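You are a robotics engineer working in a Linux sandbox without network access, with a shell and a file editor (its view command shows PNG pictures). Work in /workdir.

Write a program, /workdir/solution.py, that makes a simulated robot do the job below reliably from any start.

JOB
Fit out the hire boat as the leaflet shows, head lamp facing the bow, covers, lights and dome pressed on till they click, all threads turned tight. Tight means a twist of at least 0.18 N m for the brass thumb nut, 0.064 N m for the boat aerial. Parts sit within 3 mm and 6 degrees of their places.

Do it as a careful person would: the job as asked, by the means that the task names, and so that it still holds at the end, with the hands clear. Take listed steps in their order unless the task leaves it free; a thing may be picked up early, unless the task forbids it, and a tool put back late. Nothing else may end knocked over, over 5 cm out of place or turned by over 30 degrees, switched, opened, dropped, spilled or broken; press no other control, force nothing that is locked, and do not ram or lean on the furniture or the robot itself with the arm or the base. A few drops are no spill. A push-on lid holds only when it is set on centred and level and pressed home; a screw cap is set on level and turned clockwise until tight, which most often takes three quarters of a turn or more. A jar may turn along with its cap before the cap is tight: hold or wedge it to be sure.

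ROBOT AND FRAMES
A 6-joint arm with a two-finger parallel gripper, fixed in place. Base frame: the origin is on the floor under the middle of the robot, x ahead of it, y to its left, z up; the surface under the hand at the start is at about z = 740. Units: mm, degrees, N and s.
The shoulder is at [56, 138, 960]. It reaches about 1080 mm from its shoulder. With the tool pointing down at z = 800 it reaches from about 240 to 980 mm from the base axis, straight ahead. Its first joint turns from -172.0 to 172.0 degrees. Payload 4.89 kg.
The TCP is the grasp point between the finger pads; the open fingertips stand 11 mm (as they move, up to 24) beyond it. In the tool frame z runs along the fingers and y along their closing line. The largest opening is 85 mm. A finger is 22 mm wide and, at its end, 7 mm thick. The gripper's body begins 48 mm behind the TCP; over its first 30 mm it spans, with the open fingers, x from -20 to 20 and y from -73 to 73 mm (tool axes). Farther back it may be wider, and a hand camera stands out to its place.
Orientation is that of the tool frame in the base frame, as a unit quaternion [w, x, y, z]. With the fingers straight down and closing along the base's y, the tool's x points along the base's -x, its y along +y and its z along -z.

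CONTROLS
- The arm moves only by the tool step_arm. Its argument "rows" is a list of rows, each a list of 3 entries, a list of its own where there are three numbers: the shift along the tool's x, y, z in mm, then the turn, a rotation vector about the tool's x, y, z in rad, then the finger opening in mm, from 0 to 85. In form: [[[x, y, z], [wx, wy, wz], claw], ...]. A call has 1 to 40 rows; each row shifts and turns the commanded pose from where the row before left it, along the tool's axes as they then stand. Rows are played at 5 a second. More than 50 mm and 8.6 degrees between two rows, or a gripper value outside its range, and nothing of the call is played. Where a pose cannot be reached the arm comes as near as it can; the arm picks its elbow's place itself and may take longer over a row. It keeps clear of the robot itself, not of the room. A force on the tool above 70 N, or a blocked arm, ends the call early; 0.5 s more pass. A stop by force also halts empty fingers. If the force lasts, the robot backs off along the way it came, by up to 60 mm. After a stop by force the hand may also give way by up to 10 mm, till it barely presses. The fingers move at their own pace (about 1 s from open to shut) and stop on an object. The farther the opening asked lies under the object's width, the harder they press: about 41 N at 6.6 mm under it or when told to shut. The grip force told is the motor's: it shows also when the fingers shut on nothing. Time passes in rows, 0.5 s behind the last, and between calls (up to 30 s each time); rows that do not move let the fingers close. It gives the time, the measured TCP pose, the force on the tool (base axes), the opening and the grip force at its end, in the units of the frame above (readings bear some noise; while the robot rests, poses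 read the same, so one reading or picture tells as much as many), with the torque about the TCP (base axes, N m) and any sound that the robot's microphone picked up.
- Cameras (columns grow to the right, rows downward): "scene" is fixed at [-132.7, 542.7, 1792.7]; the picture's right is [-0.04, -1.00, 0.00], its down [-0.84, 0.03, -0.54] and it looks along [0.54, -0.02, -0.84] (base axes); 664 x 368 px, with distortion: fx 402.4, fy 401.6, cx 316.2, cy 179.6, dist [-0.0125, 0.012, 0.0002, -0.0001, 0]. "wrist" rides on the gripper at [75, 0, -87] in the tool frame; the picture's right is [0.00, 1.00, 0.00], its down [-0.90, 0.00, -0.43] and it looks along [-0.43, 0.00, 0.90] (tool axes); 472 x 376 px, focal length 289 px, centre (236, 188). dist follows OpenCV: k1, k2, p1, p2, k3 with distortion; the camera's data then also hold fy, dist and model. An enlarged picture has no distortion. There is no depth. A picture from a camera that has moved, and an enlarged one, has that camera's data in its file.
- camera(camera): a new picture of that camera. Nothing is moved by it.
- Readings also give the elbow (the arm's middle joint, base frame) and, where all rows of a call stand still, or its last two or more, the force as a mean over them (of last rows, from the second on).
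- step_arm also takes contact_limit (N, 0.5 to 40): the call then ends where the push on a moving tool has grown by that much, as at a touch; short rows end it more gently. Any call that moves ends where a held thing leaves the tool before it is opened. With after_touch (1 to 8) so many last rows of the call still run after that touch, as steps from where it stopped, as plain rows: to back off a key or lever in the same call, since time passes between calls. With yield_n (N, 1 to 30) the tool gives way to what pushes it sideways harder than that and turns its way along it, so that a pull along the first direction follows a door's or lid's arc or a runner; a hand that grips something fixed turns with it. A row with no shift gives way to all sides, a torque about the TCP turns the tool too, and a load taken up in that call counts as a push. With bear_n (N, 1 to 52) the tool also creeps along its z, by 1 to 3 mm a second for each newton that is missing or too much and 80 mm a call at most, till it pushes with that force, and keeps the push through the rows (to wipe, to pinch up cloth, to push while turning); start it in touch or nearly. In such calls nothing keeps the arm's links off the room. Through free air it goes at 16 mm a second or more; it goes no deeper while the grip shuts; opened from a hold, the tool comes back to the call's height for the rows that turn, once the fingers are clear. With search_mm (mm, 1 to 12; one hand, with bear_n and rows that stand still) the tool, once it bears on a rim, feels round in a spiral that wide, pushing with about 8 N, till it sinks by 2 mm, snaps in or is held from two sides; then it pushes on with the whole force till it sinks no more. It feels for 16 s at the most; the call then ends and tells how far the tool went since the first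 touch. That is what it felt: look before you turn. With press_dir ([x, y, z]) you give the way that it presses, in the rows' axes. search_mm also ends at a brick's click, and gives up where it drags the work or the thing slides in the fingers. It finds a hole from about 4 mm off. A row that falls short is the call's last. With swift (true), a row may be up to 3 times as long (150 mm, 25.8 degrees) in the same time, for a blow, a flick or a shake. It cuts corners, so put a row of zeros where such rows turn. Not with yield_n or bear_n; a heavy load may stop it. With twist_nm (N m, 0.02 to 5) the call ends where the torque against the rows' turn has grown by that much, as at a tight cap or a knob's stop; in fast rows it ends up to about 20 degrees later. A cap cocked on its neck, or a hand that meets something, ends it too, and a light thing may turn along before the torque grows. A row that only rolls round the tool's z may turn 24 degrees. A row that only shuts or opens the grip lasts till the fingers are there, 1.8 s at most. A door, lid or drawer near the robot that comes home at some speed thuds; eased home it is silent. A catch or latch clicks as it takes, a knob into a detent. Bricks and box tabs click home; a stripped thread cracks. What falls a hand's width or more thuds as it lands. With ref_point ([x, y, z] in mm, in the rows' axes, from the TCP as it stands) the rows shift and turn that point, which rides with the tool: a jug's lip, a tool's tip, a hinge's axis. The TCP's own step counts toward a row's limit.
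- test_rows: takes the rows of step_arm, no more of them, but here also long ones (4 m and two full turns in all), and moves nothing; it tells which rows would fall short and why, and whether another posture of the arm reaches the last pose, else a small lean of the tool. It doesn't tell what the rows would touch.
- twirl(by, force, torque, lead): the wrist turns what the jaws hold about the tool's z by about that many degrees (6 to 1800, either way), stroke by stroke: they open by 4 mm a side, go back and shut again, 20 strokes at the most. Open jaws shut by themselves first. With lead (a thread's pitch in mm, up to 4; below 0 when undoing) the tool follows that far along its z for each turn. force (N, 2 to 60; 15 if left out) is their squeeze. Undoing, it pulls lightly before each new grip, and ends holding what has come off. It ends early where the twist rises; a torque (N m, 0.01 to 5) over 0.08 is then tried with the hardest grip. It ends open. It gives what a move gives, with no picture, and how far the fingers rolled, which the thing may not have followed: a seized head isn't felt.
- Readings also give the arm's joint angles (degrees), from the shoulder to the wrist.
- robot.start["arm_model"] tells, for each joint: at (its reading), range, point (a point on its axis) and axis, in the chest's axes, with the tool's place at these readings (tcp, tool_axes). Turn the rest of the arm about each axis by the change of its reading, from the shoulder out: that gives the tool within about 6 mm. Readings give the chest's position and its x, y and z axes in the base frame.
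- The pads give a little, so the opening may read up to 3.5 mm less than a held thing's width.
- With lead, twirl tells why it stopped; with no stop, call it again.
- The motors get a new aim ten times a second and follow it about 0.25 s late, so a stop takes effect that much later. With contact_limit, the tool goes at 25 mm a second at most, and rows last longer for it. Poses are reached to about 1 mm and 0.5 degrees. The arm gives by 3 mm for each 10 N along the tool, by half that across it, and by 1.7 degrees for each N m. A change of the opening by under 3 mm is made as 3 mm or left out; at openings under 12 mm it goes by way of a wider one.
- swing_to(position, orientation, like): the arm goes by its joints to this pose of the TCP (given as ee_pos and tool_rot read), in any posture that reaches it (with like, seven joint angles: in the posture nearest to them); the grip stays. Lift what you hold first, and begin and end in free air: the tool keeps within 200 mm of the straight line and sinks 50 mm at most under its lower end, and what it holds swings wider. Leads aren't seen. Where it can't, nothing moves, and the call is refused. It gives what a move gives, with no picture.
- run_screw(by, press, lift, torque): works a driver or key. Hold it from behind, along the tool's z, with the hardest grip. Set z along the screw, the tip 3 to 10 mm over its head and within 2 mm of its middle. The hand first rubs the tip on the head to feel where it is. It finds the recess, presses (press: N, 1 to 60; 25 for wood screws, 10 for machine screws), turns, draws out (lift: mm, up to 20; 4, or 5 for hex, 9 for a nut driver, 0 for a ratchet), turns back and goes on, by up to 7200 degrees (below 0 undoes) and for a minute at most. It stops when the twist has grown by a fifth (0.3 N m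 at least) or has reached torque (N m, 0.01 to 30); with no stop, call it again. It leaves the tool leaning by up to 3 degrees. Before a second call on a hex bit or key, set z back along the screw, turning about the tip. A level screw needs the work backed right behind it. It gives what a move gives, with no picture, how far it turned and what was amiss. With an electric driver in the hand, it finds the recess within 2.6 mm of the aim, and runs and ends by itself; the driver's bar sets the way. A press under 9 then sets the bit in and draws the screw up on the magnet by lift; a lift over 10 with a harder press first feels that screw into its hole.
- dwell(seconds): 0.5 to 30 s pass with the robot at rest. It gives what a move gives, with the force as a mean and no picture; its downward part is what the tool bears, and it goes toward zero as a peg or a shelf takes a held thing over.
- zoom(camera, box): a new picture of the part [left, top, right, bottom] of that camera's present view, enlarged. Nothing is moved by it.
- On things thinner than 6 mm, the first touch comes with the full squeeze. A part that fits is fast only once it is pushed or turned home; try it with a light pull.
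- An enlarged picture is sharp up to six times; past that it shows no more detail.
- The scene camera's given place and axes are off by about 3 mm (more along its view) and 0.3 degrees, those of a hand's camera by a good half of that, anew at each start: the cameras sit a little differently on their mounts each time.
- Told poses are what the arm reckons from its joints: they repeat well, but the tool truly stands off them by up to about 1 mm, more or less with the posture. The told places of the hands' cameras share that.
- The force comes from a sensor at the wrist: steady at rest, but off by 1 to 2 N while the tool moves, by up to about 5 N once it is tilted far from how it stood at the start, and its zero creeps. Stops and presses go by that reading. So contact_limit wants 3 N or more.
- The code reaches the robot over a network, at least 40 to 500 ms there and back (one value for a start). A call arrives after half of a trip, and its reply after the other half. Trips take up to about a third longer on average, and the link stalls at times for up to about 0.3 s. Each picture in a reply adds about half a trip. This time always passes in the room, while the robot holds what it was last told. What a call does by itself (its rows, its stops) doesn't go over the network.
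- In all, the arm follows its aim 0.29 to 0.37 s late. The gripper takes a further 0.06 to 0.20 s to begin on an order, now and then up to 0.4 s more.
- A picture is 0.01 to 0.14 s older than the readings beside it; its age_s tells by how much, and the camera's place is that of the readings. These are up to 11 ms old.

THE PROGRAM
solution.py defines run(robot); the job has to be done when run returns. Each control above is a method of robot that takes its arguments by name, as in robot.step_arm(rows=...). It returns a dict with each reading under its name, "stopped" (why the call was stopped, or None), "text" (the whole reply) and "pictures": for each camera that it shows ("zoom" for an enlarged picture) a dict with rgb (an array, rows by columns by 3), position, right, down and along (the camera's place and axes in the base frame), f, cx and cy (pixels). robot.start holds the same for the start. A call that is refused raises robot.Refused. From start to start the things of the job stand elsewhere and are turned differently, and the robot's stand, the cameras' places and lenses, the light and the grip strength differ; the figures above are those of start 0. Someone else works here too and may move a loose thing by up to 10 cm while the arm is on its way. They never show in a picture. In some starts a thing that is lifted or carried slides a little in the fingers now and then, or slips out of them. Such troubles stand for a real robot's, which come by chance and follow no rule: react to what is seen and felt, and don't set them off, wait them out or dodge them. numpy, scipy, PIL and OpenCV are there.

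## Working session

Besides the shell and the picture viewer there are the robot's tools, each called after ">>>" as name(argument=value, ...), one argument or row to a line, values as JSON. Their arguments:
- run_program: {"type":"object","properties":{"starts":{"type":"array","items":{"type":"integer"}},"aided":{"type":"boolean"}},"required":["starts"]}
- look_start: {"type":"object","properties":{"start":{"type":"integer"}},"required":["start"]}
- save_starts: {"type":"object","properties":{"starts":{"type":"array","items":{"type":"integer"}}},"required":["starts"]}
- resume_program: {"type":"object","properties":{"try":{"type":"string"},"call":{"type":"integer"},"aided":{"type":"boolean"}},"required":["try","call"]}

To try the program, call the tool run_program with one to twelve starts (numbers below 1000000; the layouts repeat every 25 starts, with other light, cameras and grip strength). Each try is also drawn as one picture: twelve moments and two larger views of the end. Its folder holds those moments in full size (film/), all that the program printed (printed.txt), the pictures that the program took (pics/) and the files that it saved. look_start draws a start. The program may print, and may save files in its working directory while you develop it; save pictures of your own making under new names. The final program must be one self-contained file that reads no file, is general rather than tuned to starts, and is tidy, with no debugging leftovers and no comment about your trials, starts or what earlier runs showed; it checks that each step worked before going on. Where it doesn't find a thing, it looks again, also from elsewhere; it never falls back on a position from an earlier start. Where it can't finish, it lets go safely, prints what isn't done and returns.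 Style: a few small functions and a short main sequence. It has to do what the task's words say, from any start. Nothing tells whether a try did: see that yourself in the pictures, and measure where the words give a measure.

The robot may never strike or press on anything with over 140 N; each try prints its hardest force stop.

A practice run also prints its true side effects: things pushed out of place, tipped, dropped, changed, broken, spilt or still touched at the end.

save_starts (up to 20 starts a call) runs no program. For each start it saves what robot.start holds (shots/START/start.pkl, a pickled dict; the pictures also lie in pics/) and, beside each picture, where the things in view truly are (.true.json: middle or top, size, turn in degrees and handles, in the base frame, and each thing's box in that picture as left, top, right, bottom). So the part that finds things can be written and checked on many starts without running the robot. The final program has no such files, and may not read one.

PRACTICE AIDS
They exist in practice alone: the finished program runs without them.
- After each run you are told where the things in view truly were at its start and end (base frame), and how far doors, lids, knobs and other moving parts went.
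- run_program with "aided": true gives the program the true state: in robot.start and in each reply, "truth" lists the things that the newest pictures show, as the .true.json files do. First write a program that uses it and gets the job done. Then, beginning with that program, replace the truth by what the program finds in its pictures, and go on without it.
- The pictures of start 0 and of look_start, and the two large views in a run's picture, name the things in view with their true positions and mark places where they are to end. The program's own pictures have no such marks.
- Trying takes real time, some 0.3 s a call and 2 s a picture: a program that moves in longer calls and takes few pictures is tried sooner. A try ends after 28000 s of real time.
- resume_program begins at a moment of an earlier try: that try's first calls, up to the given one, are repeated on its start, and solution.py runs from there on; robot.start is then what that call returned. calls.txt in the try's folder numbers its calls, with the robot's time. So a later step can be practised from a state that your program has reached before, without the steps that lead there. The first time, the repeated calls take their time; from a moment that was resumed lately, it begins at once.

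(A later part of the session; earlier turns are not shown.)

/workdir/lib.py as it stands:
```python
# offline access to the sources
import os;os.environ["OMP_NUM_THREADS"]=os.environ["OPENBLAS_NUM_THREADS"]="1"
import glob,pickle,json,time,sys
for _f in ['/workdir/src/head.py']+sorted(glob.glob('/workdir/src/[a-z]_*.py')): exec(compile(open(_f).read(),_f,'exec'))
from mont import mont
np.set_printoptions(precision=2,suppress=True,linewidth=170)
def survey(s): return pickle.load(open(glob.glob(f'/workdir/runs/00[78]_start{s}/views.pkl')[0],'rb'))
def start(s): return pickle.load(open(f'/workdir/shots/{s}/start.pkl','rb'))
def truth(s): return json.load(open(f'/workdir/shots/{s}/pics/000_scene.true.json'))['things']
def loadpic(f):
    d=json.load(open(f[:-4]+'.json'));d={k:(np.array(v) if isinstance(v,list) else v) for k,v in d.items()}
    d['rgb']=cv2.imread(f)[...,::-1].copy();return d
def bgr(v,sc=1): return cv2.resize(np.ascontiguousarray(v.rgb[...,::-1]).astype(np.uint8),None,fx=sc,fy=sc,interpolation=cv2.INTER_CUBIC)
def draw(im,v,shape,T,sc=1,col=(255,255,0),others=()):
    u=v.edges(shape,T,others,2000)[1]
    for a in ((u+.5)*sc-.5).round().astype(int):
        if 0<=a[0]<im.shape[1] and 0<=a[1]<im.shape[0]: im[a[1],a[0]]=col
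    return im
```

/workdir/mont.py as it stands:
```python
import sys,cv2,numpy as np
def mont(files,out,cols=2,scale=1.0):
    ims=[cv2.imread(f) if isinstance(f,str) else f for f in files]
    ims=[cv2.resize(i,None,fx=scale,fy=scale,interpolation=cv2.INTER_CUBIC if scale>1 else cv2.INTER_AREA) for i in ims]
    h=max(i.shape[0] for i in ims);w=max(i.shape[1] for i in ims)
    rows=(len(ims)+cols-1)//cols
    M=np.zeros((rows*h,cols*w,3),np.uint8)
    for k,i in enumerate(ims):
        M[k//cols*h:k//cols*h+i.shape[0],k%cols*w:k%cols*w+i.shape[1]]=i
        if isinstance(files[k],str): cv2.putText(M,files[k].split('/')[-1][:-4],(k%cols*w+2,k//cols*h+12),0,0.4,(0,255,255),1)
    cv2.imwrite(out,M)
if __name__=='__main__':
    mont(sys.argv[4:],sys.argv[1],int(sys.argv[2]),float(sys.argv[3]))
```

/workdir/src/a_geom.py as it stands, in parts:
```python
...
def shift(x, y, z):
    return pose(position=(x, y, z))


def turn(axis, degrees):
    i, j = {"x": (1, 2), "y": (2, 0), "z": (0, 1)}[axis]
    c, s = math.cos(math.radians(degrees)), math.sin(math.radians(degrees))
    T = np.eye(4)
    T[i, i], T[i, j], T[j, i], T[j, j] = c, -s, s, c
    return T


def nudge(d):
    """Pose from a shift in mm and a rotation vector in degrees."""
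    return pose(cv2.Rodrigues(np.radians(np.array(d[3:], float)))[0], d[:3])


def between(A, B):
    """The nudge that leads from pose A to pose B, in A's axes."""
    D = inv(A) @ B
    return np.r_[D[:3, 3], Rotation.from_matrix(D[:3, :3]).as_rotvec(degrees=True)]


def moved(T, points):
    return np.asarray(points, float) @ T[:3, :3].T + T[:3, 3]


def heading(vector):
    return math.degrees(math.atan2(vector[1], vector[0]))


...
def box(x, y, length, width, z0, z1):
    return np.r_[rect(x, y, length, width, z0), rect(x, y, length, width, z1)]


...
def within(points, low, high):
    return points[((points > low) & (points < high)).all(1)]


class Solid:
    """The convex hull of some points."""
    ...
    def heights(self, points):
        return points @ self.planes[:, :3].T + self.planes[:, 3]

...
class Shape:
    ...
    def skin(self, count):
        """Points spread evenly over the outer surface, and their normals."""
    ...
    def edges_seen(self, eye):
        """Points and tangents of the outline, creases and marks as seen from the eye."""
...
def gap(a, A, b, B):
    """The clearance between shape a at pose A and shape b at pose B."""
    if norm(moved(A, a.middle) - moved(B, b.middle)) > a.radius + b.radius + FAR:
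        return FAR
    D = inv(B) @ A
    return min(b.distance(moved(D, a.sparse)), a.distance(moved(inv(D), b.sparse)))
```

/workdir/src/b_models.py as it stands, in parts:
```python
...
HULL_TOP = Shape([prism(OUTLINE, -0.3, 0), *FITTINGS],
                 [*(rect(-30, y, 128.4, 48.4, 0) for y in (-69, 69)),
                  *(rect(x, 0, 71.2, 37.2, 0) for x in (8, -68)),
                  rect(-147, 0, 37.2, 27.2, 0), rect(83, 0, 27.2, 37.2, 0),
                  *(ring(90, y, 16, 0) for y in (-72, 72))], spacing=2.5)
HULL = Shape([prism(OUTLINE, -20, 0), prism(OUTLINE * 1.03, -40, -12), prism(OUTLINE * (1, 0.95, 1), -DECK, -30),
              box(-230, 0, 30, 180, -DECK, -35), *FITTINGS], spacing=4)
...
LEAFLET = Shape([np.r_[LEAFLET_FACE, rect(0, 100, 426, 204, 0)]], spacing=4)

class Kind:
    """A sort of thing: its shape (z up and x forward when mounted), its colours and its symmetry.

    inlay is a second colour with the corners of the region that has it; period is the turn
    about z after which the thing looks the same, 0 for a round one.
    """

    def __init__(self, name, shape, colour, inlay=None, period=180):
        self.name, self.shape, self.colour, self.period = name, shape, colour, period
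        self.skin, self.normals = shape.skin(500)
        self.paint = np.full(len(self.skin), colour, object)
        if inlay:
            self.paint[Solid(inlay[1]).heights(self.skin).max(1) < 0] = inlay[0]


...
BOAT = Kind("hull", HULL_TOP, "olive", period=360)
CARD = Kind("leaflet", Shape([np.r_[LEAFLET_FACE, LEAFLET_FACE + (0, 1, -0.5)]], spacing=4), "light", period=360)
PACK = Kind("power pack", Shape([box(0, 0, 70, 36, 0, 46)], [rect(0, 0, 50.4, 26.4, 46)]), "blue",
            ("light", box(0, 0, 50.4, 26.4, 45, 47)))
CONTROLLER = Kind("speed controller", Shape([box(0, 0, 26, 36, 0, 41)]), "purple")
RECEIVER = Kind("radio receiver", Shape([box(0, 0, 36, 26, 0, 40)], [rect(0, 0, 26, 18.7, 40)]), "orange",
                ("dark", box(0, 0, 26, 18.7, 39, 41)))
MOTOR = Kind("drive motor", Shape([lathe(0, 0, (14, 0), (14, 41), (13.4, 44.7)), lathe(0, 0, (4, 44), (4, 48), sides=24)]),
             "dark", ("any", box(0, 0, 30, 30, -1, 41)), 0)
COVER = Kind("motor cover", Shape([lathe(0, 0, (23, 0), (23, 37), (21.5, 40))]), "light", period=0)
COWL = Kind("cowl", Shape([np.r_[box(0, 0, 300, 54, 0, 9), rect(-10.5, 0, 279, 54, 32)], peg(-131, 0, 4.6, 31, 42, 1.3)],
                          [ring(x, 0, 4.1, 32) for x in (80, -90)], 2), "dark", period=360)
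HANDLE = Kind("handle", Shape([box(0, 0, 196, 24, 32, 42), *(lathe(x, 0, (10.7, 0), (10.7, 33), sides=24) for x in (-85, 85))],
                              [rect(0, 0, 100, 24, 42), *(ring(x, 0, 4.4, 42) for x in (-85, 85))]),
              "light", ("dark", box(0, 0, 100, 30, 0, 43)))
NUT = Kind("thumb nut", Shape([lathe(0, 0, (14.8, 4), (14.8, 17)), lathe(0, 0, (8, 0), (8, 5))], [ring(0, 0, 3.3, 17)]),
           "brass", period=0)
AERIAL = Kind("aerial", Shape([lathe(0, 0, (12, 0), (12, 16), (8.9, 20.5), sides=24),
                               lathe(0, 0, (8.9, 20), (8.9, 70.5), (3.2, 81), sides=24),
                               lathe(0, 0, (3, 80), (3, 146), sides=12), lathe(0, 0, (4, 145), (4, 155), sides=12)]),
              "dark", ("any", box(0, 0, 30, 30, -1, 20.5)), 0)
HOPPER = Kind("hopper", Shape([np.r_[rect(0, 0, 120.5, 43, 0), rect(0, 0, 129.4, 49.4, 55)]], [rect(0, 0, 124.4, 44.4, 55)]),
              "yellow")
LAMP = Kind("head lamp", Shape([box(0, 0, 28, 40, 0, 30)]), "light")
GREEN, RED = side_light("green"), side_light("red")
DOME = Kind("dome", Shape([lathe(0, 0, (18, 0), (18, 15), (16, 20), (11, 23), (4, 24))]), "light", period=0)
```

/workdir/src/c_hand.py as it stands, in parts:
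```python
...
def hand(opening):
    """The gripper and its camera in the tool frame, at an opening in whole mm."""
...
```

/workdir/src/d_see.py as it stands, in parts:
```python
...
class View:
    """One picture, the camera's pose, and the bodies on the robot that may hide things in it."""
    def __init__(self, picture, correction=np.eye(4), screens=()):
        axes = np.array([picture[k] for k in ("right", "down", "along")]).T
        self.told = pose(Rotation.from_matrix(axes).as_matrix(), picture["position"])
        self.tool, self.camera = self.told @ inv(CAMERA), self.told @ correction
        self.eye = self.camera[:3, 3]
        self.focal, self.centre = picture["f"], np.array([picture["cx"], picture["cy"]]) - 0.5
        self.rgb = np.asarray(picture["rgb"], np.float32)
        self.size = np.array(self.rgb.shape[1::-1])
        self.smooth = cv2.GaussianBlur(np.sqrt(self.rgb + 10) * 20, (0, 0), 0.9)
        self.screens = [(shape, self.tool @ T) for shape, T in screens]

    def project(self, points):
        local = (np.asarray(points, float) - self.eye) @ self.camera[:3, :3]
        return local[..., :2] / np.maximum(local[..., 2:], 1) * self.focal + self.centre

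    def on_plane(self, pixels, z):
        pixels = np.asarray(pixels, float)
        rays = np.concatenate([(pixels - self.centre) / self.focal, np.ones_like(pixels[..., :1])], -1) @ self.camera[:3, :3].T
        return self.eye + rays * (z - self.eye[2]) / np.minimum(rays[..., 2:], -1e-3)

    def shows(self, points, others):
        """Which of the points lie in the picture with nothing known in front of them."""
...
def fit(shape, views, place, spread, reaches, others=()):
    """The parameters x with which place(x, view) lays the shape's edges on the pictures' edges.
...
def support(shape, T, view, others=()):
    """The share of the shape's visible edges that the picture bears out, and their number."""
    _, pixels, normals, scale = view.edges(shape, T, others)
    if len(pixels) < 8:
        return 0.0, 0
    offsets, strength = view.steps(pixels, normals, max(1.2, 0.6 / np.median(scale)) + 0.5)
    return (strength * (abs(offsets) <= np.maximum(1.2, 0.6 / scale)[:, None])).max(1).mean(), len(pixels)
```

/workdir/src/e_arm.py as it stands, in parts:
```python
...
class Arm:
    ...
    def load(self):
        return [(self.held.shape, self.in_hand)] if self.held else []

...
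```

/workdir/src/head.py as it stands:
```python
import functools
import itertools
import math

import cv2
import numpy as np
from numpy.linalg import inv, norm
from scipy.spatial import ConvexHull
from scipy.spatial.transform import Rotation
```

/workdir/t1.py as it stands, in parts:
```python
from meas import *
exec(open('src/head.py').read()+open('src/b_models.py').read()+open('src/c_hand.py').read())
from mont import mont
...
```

```bash
cd /workdir; python3 - <<'E'
s=open('src/b_models.py').read()
s=s.replace('''    inlay is a second colour with the corners of the region that has it; period is the turn
    about z after which the thing looks the same, 0 for a round one.
    """

    def __init__(self, name, shape, colour, inlay=None, period=180):''','''    inlay is a second colour and the regions that have it; period is the turn about z after
    which the thing looks the same, 0 for a round one.
    """

    def __init__(self, name, shape, colour, inlay=(), period=180):''')
s=s.replace('''        if inlay:
            self.paint[Solid(inlay[1]).heights(self.skin).max(1) < 0] = inlay[0]
''','''        for region in inlay[1:]:
            self.paint[Solid(region).heights(self.skin).max(1) < 0] = inlay[0]

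    def resting(self, rotation):
        """The pose in which it rests on z = 0, turned so, with its middle over the origin."""
        corners = moved(rotation, self.shape.corners)
        return shift(*-moved(rotation, self.shape.middle)[:2], -corners[:, 2].min()) @ rotation
''')
s=s.replace('''"light", ("dark", box(0, 0, 100, 30, 0, 43)))''','''"dark", ("metal", box(-75, 0, 50, 30, -1, 43), box(75, 0, 50, 30, -1, 43)))''')
s=s.replace('''class Kind:''','''# Bounds of log(red / green), log(blue / green) and log(brightness).
COLOURS = {"wood": ((0.12, -0.44, 0), (0.3, -0.18, 9)), "olive": ((-0.2, -0.48, 0), (0.05, -0.17, 9)),
           "light": ((-0.09, -0.19, 4.55), (0.15, 0.14, 9)), "dark": ((-0.09, -0.18, 0), (0.16, 0.12, 5.1)),
           "metal": ((-0.09, -0.19, 0), (0.16, 0.14, 9)), "brass": ((0.06, -3, 0), (0.46, -0.47, 9)),
           "yellow": ((0.06, -4, 0), (0.48, -0.7, 9)), "orange": ((0.42, -3, 0), (1, -0.38, 9)),
           "red": ((0.5, -0.38, 0), (3, 0.2, 9)), "purple": ((0.14, 0.08, 0), (0.9, 2, 9)),
           "blue": ((-2, 0.14, 0), (0.04, 2, 9)), "green": ((-3, -2, 0), (-0.22, 0, 9)), "any": ((-9, -9, 0), (9, 9, 9))}


class Kind:''')
open('src/b_models.py','w').write(s)
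s=open('src/d_see.py').read()
s=s.replace('''    def project(self, points):''','''    @functools.cached_property
    def tints(self):
        """Each pixel's values as COLOURS bounds them, with the cast taken out by the bench's wood."""
        red, green, blue = np.log(cv2.GaussianBlur(self.rgb, (0, 0), 0.6) + 8).transpose(2, 0, 1)
        tints = np.dstack([red - green, blue - green, np.maximum(np.maximum(red, green), blue)])
        wood = within(tints[::4, ::4].reshape(-1, 3), (0.09, -0.48, 4.3), (0.35, -0.16, 9))
        if len(wood) > 500:
            tints[..., :2] -= np.median(wood[:, :2], 0) - np.float32((0.2, -0.3))
        return tints

    def colour(self, name):
        """For each pixel, how well it has that colour (0 to 1)."""
        if name not in self.colours:
            low, high = np.float32(COLOURS[name])
            margin = np.minimum(self.tints - low, high - self.tints) / np.float32((0.06, 0.08, 0.4))
            self.colours[name] = np.clip(margin.min(2) + 0.5, 0, 1)
        return self.colours[name]

    @functools.cached_property
    def lines(self):
        """For eight directions, how clear an edge runs that way at each pixel (0 to 1)."""
        dx, dy = (cv2.Sobel(self.smooth, cv2.CV_32F, *order, scale=0.25) for order in ((1, 0), (0, 1)))
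        xx, yy, xy = (dx * dx).sum(2), (dy * dy).sum(2), (dx * dy).sum(2)
        return [np.clip(((yy - xx) * math.cos(a) - 2 * xy * math.sin(a)) / (xx + yy + 200), 0, 1) ** 2
                for a in np.arange(8) * math.pi / 4]

    def index(self, pixels):
        """Row and column of the picture's nearest pixel, for each of them."""
        return tuple(np.clip(pixels[..., k] + 0.5, 0, self.size[k] - 1).astype(int) for k in (1, 0))

    def project(self, points):''')
s=s.replace('''        self.screens = [(shape, self.tool @ T) for shape, T in screens]
''','''        self.screens, self.colours = [(shape, self.tool @ T) for shape, T in screens], {}
''')
s+='''

def likeness(kind, T, views, others=()):
    """How well the pictures show such a thing at that pose (0 to 1), and the best share of it in view."""
    points, normals = moved(T, kind.skin), kind.normals @ T[:3, :3].T
    total = weights = best = 0
    for view in views:
        rays = view.eye - points
        facing = np.maximum((rays * normals).sum(1) / norm(rays, axis=1), 0) ** 2
        seen = view.shows(points, others) * facing
        share = seen.sum() / facing.sum()
        if share > 0.15:
            rows, columns = view.index(view.project(points))
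            agreement = sum((view.colour(name)[rows, columns] * seen)[kind.paint == name].sum() for name in set(kind.paint))
            edges = support(kind.shape, T, view, others)
            total += share ** 2 * edges * agreement / seen.sum()
            weights, best = weights + share ** 2, max(best, share)
    return total / max(weights, 0.3), best


def uncovered(view, z, others):
    """The pixels in which nothing known hides the plane at height z."""
    pixels = np.stack(np.meshgrid(*(np.arange(1.5, n, 4) for n in view.size)), -1)
    seen = view.shows(view.on_plane(pixels.reshape(-1, 2), z), others).reshape(pixels.shape[:2])
    return cv2.resize(seen.astype(np.float32), view.size, interpolation=cv2.INTER_NEAREST)


def guesses(kind, rest, view, area, size, free, count):
    """Poses in the area (a frame on the plane it rests on) that colours and edges hint at, best first."""
    step = max(2.5, kind.shape.radius / 18)
    spots = np.stack(np.meshgrid(*(np.arange(-n / 2, n / 2, step) for n in size), [0]), -1).reshape(-1, 3)
    spots, middle = moved(area, spots), moved(rest, kind.shape.middle)
    pixel = np.mean((view.on_plane([view.centre], area[2, 3]) - view.eye) @ view.camera[:3, 2]) / view.focal
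    width = np.ptp(moved(rest, kind.shape.corners)[:, :2], axis=0).min()
    nearby = cv2.blur(view.colour(kind.colour) * free, (max(3, round(width / pixel)),) * 2)
    pixels = view.project(spots + middle)
    spots = spots[((pixels > 0) & (pixels < view.size)).all(1) & (nearby[view.index(pixels)] > 0.17)]
    if not len(spots):
        return []
    lines = np.array([cv2.dilate(line, np.ones((max(2, round(step / pixel)),) * 2)) for line in view.lines])
    rim, tangents = kind.shape.edges_seen(moved(inv(rest), (0, 0, 5000)))
    rim, tangents = rim[::len(rim) // 40 + 1], tangents[::len(rim) // 40 + 1]
    upper = np.flatnonzero((kind.paint != "any") & ((kind.normals @ rest[2, :3] > 0.3) | (kind.paint == kind.colour)))
    upper = upper[::len(upper) // 30 + 1]
    names = sorted(set(kind.paint))
    colours, paint = np.array([view.colour(name) for name in names]), np.searchsorted(names, kind.paint[upper])
    period = kind.period if rest[2, 2] > 0.9 else 360
    yaws = np.arange(0, max(period, 1), math.degrees(step / kind.shape.radius) * 1.3)
    scores = []
    for yaw in yaws:
        T = turn("z", yaw) @ rest
        pixels = view.project(spots[:, None] + moved(T, np.r_[rim, kind.skin[upper]]))
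        rows, columns = view.index(pixels)
        seen, n = free[rows, columns] * ((pixels > 0) & (pixels < view.size)).all(2), len(rim)
        way = tangents @ T[:3, :3].T @ view.camera[:3, :3]
        way = way[:, :2] - (pixels[:, :n] - view.centre) / view.focal * way[:, 2:]
        bins = np.round(np.arctan2(way[..., 1], way[..., 0]) * 8 / np.pi).astype(int) % 8
        parts = ((lines[bins, rows[:, :n], columns[:, :n]], seen[:, :n]), (colours[paint, rows[:, n:], columns[:, n:]], seen[:, n:]))
        scores.append(np.prod([(value * mask).mean(1) / (0.7 * mask.mean(1) + 0.3) for value, mask in parts], 0))
    best, found = np.max(scores, 0), []
    while len(found) < count and best.max() > 0.1:
        k = best.argmax()
        found.append(shift(*spots[k]) @ turn("z", yaws[np.array(scores)[:, k].argmax()]) @ rest)
        best[norm(spots - spots[k], axis=1) < max(15, 0.5 * width)] = 0
    return found


def settle(kind, T, views, others=(), reaches=(8, 5, 3)):
    """The pose, slid and turned on the plane that the thing rests on, that fits the pictures best."""
    centre = moved(T, kind.shape.middle)
    round_ = kind.period == 0 and abs(T[2, 2]) > 0.9

    def place(x, _=None):
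        return shift(*centre + (x[0], x[1], 0)) @ turn("z", 0 if round_ else x[2]) @ shift(*-centre) @ T
    return place(fit(kind.shape, views, place, (20, 20, 30), reaches, others))
'''
s=s.replace('''    """The share of the shape's visible edges that the picture bears out, and their number."""''','''    """The share of the shape's visible edges that the picture bears out."""''').replace("return 0.0, 0\n","return 0.0\n").replace(".max(1).mean(), len(pixels)",".max(1).mean()")
open('src/d_see.py','w').write(s)
E
cat > c3.py <<'E'
from lib import *
cal=pickle.load(open('tmp/cal.pkl','rb'))
ims=[]
for s in range(12):
    H,E=cal[s];v=View(start(s)['pictures']['scene']);t0=time.time()
    one=np.ones(v.rgb.shape[:2],np.float32)
    G=guesses(BOAT,np.eye(4),v,shift(0,0,825),(2200,2200),one,3);t1=time.time()
    G=[settle(BOAT,T@turn('z',a),[v],(),(20,12,8)) for T in G for a in (0,180)]
    L=[likeness(BOAT,T,[v]) for T in G];T=G[np.argmax([l[0] for l in L])]
    print(s,np.round([l[0] for l in L],2),between(H,T)[[0,1,5]],round(t1-t0,1),end=' | ');t0=time.time()
    im=draw(bgr(v),v,HULL_TOP,T)
    G=guesses(CARD,np.eye(4),v,T@shift(0,0,-85),(1400,900),uncovered(v,740,[(HULL,T)]),4);t1=time.time()
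    G=[settle(CARD,U,[v],[(HULL,T)],(25,15,8)) for U in G]
    L=[likeness(CARD,U,[v],[(HULL,T)]) for U in G]
    if G:
        U=G[np.argmax([l[0] for l in L])];draw(im,v,CARD.shape,U,col=(0,0,255))
        print(np.round([l[0] for l in L],2),between(H,U)[[0,1,5]],round(t1-t0,1))
    ims.append(im)
mont(ims,'tmp/a.png',3,.9)
E
python3 c3.py
```

```text
0 [0.67 0.4  0.27 0.23 0.27 0.23] [ 5.01  4.53 -0.15] 1.2 | [0.81 0.51 0.41 0.  ] [191.56 208.67  -0.65] 0.9
1 [0.76 0.44 0.36 0.3  0.23 0.28] [ 0.8  -3.3   0.59] 0.4 | [0.68 0.46 0.36 0.51] [195.09 233.7    4.68] 0.9
2 [0.73 0.48 0.36 0.35 0.28 0.26] [4.57 2.18 0.9 ] 0.4 | [0.64 0.27 0.39 0.36] [291.98 200.18   0.8 ] 1.0
3 [0.7  0.42 0.36 0.28 0.23 0.28] [ 1.75 -1.84 -0.17] 0.4 | [0.54 0.39 0.47 0.3 ] [356.57 203.59   2.8 ] 0.7
4 [0.75 0.46 0.25 0.28 0.34 0.28] [-14.51  -1.18   0.22] 0.4 | [0.72 0.38 0.4  0.29] [205.25 244.39   1.82] 0.8
5 [0.72 0.41 0.26 0.28 0.22 0.17] [ 5.28 -7.17  0.45] 0.5 | [0.54 0.35 0.32 0.26] [197.09 222.52  -4.16] 0.7
6 [0.77 0.31 0.25 0.28 0.21 0.22] [-3.37 -2.94  0.07] 0.6 | [0.65 0.57 0.36 0.34] [286.6  239.03   2.08] 1.2
7 [0.73 0.46 0.26 0.31 0.31 0.25] [ 6.2  -7.    0.09] 0.5 | [0.66 0.4  0.31 0.31] [-224.07 -187.82 -176.36] 1.0
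8 [0.71 0.4  0.27 0.24 0.32 0.27] [ 7.   -4.77  0.45] 0.4 | [0.49 0.37 0.11 0.23] [308.94 142.57  -3.27] 0.7
9 [0.76 0.4  0.29 0.26 0.25 0.25] [-8.91  3.11  0.22] 0.5 | [0.63 0.26 0.38 0.31] [148.11 265.7   -6.86] 0.7
10 [0.71 0.4  0.26 0.26 0.26 0.26] [-9.99 -0.32  0.33] 2.3 | [0.61 0.48 0.39 0.38] [203.83 194.67 -13.82] 1.0
11 [0.71 0.38 0.24 0.26 0.23 0.21] [0.57 1.24 0.32] 0.4 | [0.48 0.29 0.41 0.36] [192.41 239.49  -6.03] 0.6
```

View /workdir/tmp/a.png

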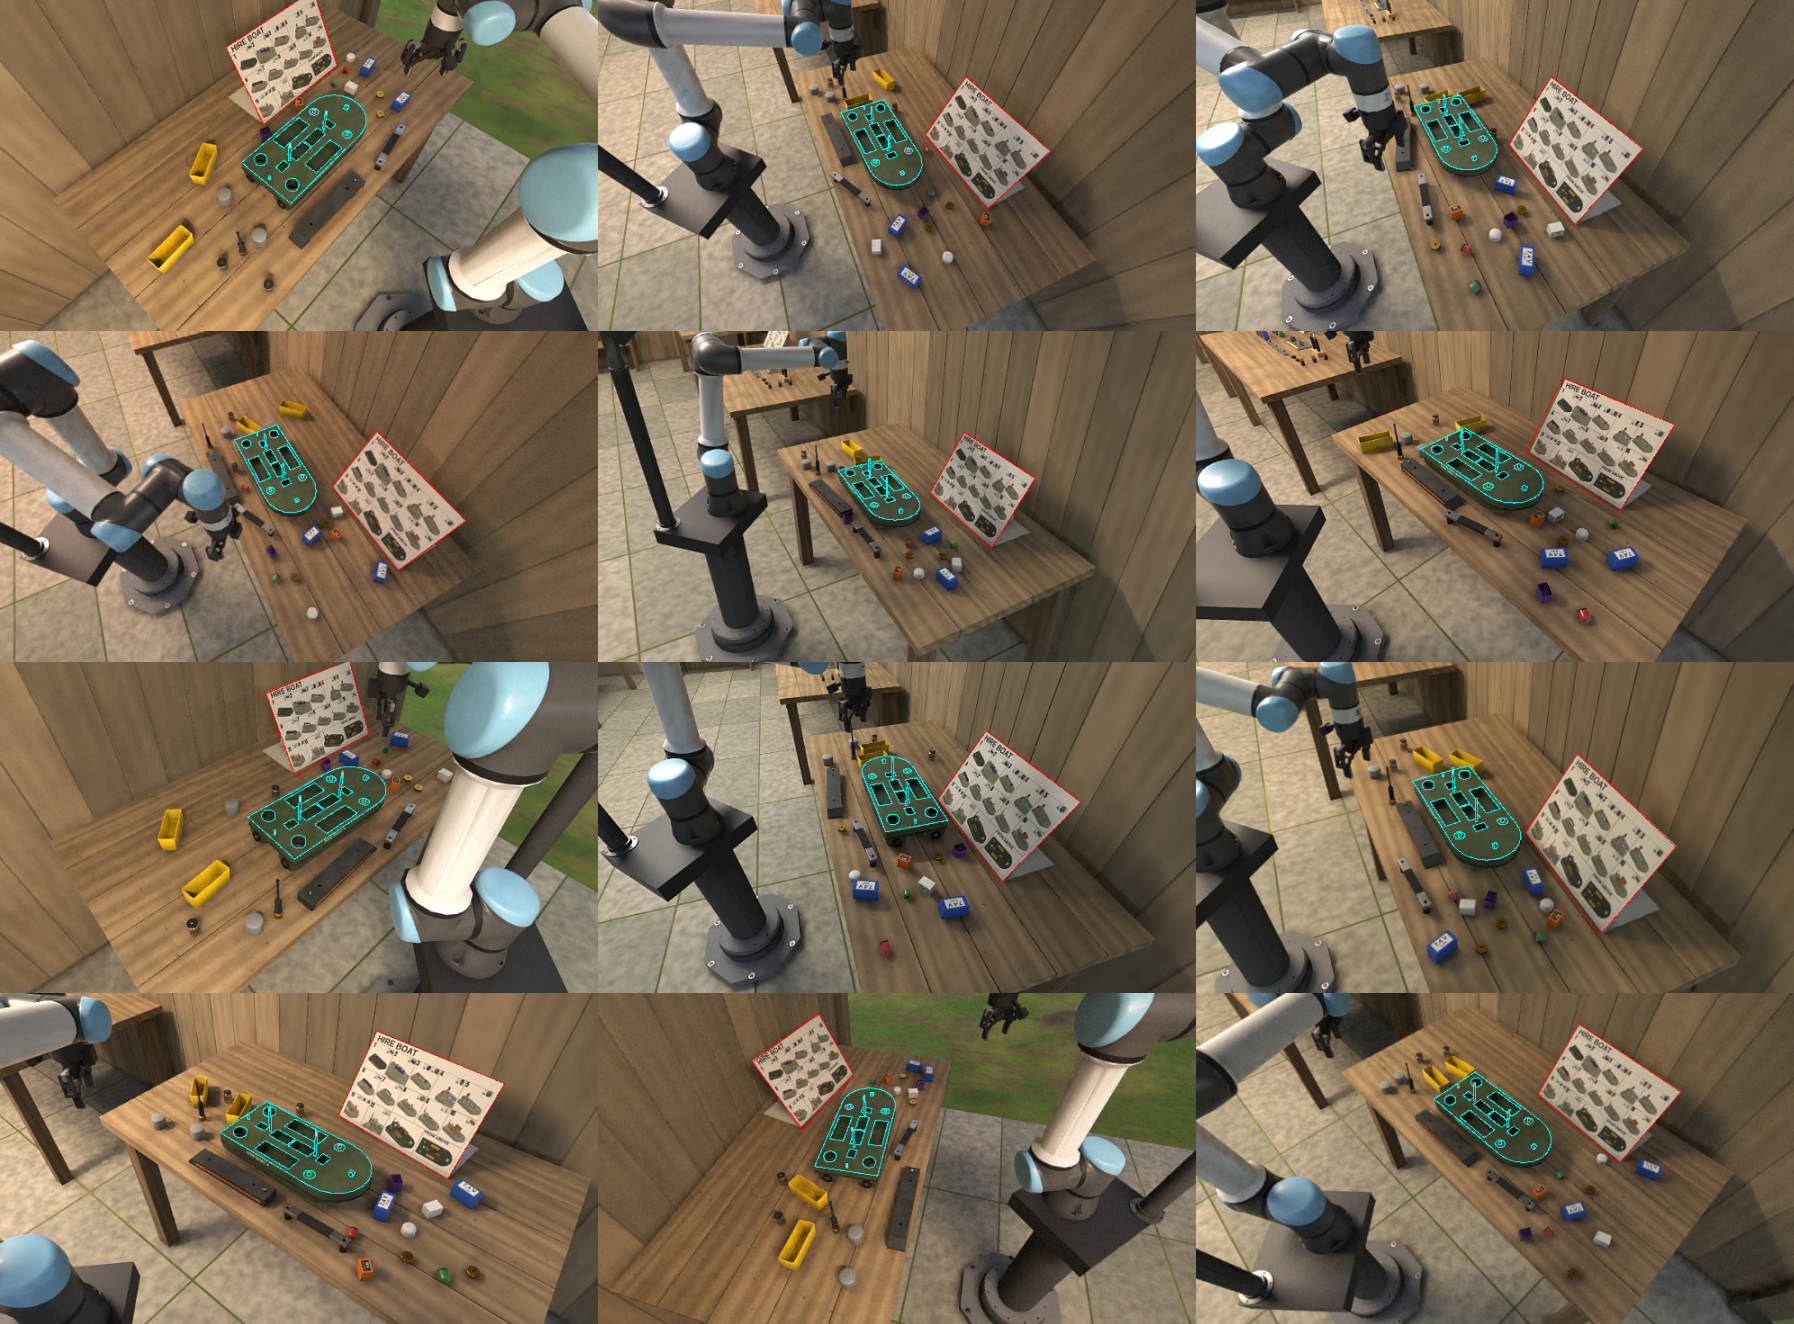

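```bash
cd /workdir; cat > c4.py <<'E'
from lib import *
cal=pickle.load(open('tmp/cal.pkl','rb'));TP=pickle.load(open('tmp/poses.pkl','rb'))
KIT=[PACK,PACK,CONTROLLER,RECEIVER,MOTOR,MOTOR,COVER,COVER,COWL,HANDLE,NUT,NUT,AERIAL,HOPPER,HOPPER,LAMP,GREEN,RED,DOME]
res={}
for s in map(int,sys.argv[1:]):
    H,E=cal[s];v=View(start(s)['pictures']['scene']);V=[View(p,E,[(hand(85),np.eye(4))]) for k,p in survey(s)];t0=time.time()
    G=guesses(CARD,np.eye(4),v,H@shift(0,0,-85),(1400,900),uncovered(v,740,[(HULL,H)]),4)
    G=[settle(CARD,U,[v],[(HULL,H)],(25,15,8)) for U in G];G=[settle(CARD,U,V,[(HULL,H)],(15,8,5)) for U in G]
    L=[likeness(CARD,U,V+[v],[(HULL,H)])[0] for U in G];C=G[np.argmax(L)];print(s,'card',np.round(L,2))
    others=[(HULL,H),(LEAFLET,C)];area=shift(0,0,740-H[2,3])@H;area=shift(*H[:2,3],740)@turn('z',heading(H[:,0]))
    cands=[]
    for v in V[3:]:
        free=uncovered(v,740,others)
        for k in set(KIT):
            rest=k.resting(turn('y',90) if k in(RED,GREEN) else np.eye(4))
            for T in guesses(k,rest,v,area,(1400,760),free,KIT.count(k)+2):
                T=settle(k,T,[v],others,(6,4));l=likeness(k,T,[v],others)[0]
                if l>.3: cands.append((l,k,T))
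    t1=time.time();c2=[]
    for l,k,T in sorted(cands,key=lambda c:-c[0]):
        if any(q is k and norm(U[:3,3]-T[:3,3])<5 and (k.period<360 or U[:3,0]@T[:3,0]>0) for _,q,U in c2): continue
        T=settle(k,T,V,others,(4,3));c2.append((likeness(k,T,V,others)[0],k,T))
    got=[];rej=[]
    for l,k,T in sorted(c2,key=lambda c:-c[0]):
        bodies=[(q.shape,U) for _,q,U in got]
        if min(gap(k.shape,T,*b) for b in others+bodies)<-2 : 
            rej.append((l,k,T,'x'));continue
        l2=likeness(k,T,V,others+bodies)[0]
        if sum(q is k for _,q,_ in got)<KIT.count(k) and l2>.3: got.append((l2,k,T))
        else: rej.append((l2,k,T,'.'))
    err=lambda k,T:min([norm(U[:2,3]-T[:2,3]) for n,U in TP[s] if n==k.name],default=-1)
    print(len(got),round(t1-t0,1),round(time.time()-t1,1),' '.join(f'{k.name.split()[-1][:4]}{l:.2f}'+('!!' if err(k,T)>3 else '') for l,k,T in got))
    print('   rej',' '.join(f'{k.name.split()[-1][:4]}{l:.2f}{c}' for l,k,T,c in sorted(rej,key=lambda c:-c[0])[:9]))
    res[s]=(C,[(l,k.name,T) for l,k,T in got])
    ims=[]
    for v in V[3:]:
        im=bgr(v,1.3)
        for l,k,T in got: draw(im,v,k.shape,T,1.3)
        draw(im,v,CARD.shape,C,1.3,(0,0,255));ims.append(im)
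    mont(ims,f'tmp/d{s}.png',3)
    pickle.dump(res[s],open(f'tmp/det{s}.pkl','wb'))
E
(python3 c4.py 0 1 2 3 4 5 > tmp/o1.txt 2>&1 &  python3 c4.py 6 7 8 9 10 11 > tmp/o2.txt 2>&1; wait); cat tmp/o1.txt tmp/o2.txt
```

```text
0 card [0.66 0.41 0.04 0.27]
19 17.2 2.3 dome0.98 nut0.82 nut0.82 hopp0.79 pack0.77 pack0.76 hand0.70 cove0.68 hopp0.64 cowl0.63 cont0.62 moto0.60 cove0.59 lamp0.59 aeri0.58 rece0.56 moto0.55 ligh0.54 ligh0.51
   rej lamp0.71x lamp0.69x lamp0.53. nut0.53x hand0.52x ligh0.51x dome0.50x lamp0.50x nut0.50x
1 card [0.4  0.37 0.46 0.22]
18 19.6 2.6 dome0.92 cove0.81 nut0.80 lamp0.77 cowl0.76 hopp0.71 pack0.71 cove0.71 hand0.68 nut0.66 hopp0.65 cont0.62 rece0.62 ligh0.56 moto0.54 moto0.53 ligh0.38 aeri0.32
   rej pack0.72x lamp0.56. hand0.51x hand0.51x nut0.47x lamp0.47. cowl0.45x cove0.45. lamp0.44x
2 card [0.61 0.35 0.42 0.29]
19 16.7 2.4 dome0.92 pack0.89 hopp0.88 lamp0.86 nut0.85 cove0.84 pack0.83 nut0.82 hand0.80 cove0.76 hopp0.76 cowl0.68 rece0.67 ligh0.65 moto0.62 moto0.60 cont0.58 ligh0.55 aeri0.35
   rej lamp0.65. lamp0.62. lamp0.59. hand0.56x lamp0.53x hand0.52x moto0.52. cove0.51. cove0.50x
3 card [0.37 0.46 0.26 0.24]
18 17.6 2.9 dome0.93 nut0.91 hopp0.85 nut0.85 pack0.84 hopp0.76 hand0.76 cove0.75 lamp0.72 cont0.71 cove0.70 cowl0.65 rece0.63 moto0.61 moto0.60 ligh0.59 ligh0.55 aeri0.39
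   rej pack0.90x hopp0.55x hand0.55x hand0.54x hopp0.53x pack0.52x cove0.52. lamp0.49. hopp0.49x
4 card [0.46 0.24 0.36 0.34]
19 20.8 3.1 dome0.84 nut0.84 hopp0.80!! nut0.79 hand0.75 hopp0.75 pack0.73 cowl0.73 pack0.72 cove0.71 rece0.62 ligh0.61 cove0.61 cont0.57 moto0.56 moto0.54 lamp0.52 ligh0.50 aeri0.34
   rej hand0.56x hand0.53x nut0.50x cowl0.49x cowl0.46x nut0.45x cove0.44. lamp0.42. nut0.42x
5 card [0.34 0.34 0.24 0.2 ]
19 20.6 3.1 dome0.96 nut0.89 cowl0.88 pack0.88 pack0.87 cove0.87 hopp0.84 nut0.84 lamp0.83 hand0.81 aeri0.76 cont0.72 hopp0.72 rece0.69 cove0.68 moto0.62 ligh0.61 moto0.60 ligh0.55
   rej hand0.59x moto0.57. moto0.53. lamp0.52x hand0.52x hand0.51x moto0.50. lamp0.49. nut0.48x
6 card [0.4  0.52 0.26 0.41]
17 20.3 2.8 nut0.90 dome0.88 nut0.83 lamp0.81 pack0.79 hand0.78 hopp0.77 cove0.76 cowl0.76 cove0.67 hopp0.67 moto0.62 ligh0.61 rece0.61 cont0.61 moto0.58 ligh0.50
   rej lamp0.65. nut0.56x nut0.55x hand0.53x cove0.53. ligh0.52x nut0.52x lamp0.51x lamp0.48.
7 card [0.51 0.32 0.41 0.27]
19 16.3 2.5 pack0.85 nut0.85 cove0.83 hopp0.82 dome0.82 hopp0.87 pack0.79 hand0.77 cove0.74 lamp0.73 cont0.71 nut0.67 moto0.66 rece0.64 cowl0.64 moto0.63 ligh0.63 ligh0.60 aeri0.53
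   rej lamp0.67x lamp0.62. dome0.61x hand0.59x lamp0.53x dome0.53x moto0.49. moto0.48. cove0.47.
8 card [0.32 0.21 0.24 0.14]
18 15.9 2.5 cowl0.86 nut0.84 nut0.83 hopp0.82 dome0.78 lamp0.77 cove0.77 pack0.77 hopp0.75 cove0.75 hand0.73 cont0.64 rece0.60 moto0.59 moto0.54 ligh0.52 ligh0.49 aeri0.37
   rej pack0.71x lamp0.63. hand0.54x dome0.51x hand0.50x hand0.49x ligh0.48x cowl0.44x dome0.44x
9 card [0.5  0.27 0.21 0.16]
18 19.3 2.8 dome0.91 nut0.89 pack0.88 hopp0.87 nut0.86 hopp0.83 cowl0.81 pack0.78 lamp0.73 hand0.73 cove0.71 moto0.66 rece0.65 cove0.61 moto0.65 cont0.60 ligh0.52 ligh0.47
   rej lamp0.56x cowl0.52x hand0.51x dome0.50x lamp0.50. nut0.48x cowl0.47x cowl0.45x lamp0.44.
10 card [0.38 0.32 0.19 0.27]
18 21.7 2.8 dome0.93 nut0.79 nut0.78 hopp0.76 hand0.75 cove0.74 cowl0.73 pack0.73 cove0.73 hopp0.65 lamp0.64 pack0.62 rece0.58 moto0.55 cont0.53 ligh0.50 moto0.48 ligh0.34
   rej lamp0.56x cowl0.55x cowl0.53x lamp0.52x nut0.51x cowl0.51x lamp0.51. aeri0.50x hand0.46x
11 card [0.34 0.29 0.28 0.26]
19 19.6 3.2 dome0.93 hopp0.89 nut0.88 cowl0.84 nut0.80 pack0.79 hopp0.78 cove0.77 lamp0.77 pack0.76 hand0.75 cove0.72 cont0.70 ligh0.63 moto0.63 rece0.62 moto0.61 ligh0.54 aeri0.53
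   rej lamp0.63x dome0.61x lamp0.56. nut0.56x dome0.54x cove0.51. moto0.51. cowl0.47x cowl0.47x
```

```bash
cd /workdir; cat > c5.py <<'E'
from lib import *
cal=pickle.load(open('tmp/cal.pkl','rb'));ims=[]
for s in range(12):
    H,E=cal[s];v=View(start(s)['pictures']['scene']);V=[View(p,E,[(hand(85),np.eye(4))]) for k,p in survey(s)]
    G=guesses(CARD,np.eye(4),v,H@shift(0,0,-85),(1400,900),uncovered(v,740,[(HULL,H)]),4)
    G=[settle(CARD,U,[v],[(HULL,H)],(25,15,8)) for U in G];C=max(G,key=lambda U:likeness(CARD,U,[v],[(HULL,H)])[0])
    S=np.diag([1,1,1,1.])
    def place(x,_=None): return C@nudge([x[0],x[1],x[2],x[3],0,x[4]])@np.diag([1+x[5]/100,1+x[6]/100,1+x[6]/100,1])
    x=fit(CARD.shape,V+[v],place,(20,20,5,5,5,5,5),(25,18,12,8,5,4),[(HULL,H)])
    print(s,x,[round(float(support(CARD.shape,place(x),u,[(HULL,H)])),2) for u in V+[v]])
    if s in(1,3,8):
        for u in (V[5],V[6],V[0]): ims.append(draw(draw(bgr(u,1.2),u,CARD.shape,C,1.2,(0,0,255)),u,CARD.shape,place(x),1.2))
mont(ims,'tmp/a.png',3)
E
python3 c5.py
```

```text
0 [-0.33 -4.    0.41 -4.12 -0.53 -3.3  -1.36] [0.88, 0.93, 0.99, 0.96, 0.0, 0.99, 0.9, 0.0, 0.0, 0.7]
1 [ 1.92  6.66 -0.62  1.56  0.36 -1.16 -1.01] [0.94, 0.99, 0.0, 0.99, 0.0, 0.99, 0.99, 0.0, 0.0, 0.98]
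2 [ 6.34  5.11  3.77  1.44  0.94 -3.25 -1.92] [0.78, 0.0, 0.9, 0.81, 0.0, 0.72, 0.69, 0.0, 0.0, 0.96]
3 [17.86  6.06 17.3   0.07 -0.22 -1.46 -0.34] [0.35, 0.0, 0.0, 0.0, 0.0, 0.43, 0.28, 0.0, 0.0, 0.66]
4 [ 4.75  6.66 -1.95  0.74  0.58 -3.78 -0.95] [0.94, 0.99, 0.0, 0.0, 0.0, 0.85, 0.98, 0.0, 0.0, 0.91]
5 [ 0.84 24.35 -2.1   1.46  0.01 -3.2  -3.05] [0.93, 0.91, 0.0, 0.0, 0.0, 1.0, 0.96, 0.0, 0.0, 0.75]
6 [13.7  -0.15 -5.77  3.38  5.35  0.74  1.51] [0.28, 0.11, 0.64, 0.81, 0.0, 0.48, 0.36, 0.0, 0.0, 0.59]
7 [ 4.51  1.07 -7.01  3.36  1.89 -2.99  1.89] [0.85, 0.99, 0.57, 0.64, 0.65, 0.63, 0.68, 0.0, 0.0, 0.66]
8 [ 0.07 12.03 -0.66 -0.69  1.47 -3.48 -3.52] [0.79, 0.0, 0.92, 0.88, 0.0, 0.95, 0.79, 0.0, 0.0, 0.74]
9 [ 5.46  3.46 -1.81 -0.94  0.81 -3.19 -0.3 ] [0.99, 0.0, 0.0, 0.0, 0.0, 0.86, 0.95, 0.0, 0.0, 0.93]
10 [11.73 18.24 -0.89 -0.63 -1.82 -1.5  -3.49] [0.76, 0.91, 0.0, 0.99, 0.0, 0.73, 0.53, 0.0, 0.0, 0.96]
11 [ 6.82  9.02 -1.41  3.76  0.86 -3.23 -0.38] [0.93, 0.94, 0.0, 0.0, 0.0, 0.99, 0.93, 0.0, 0.0, 0.95]
```

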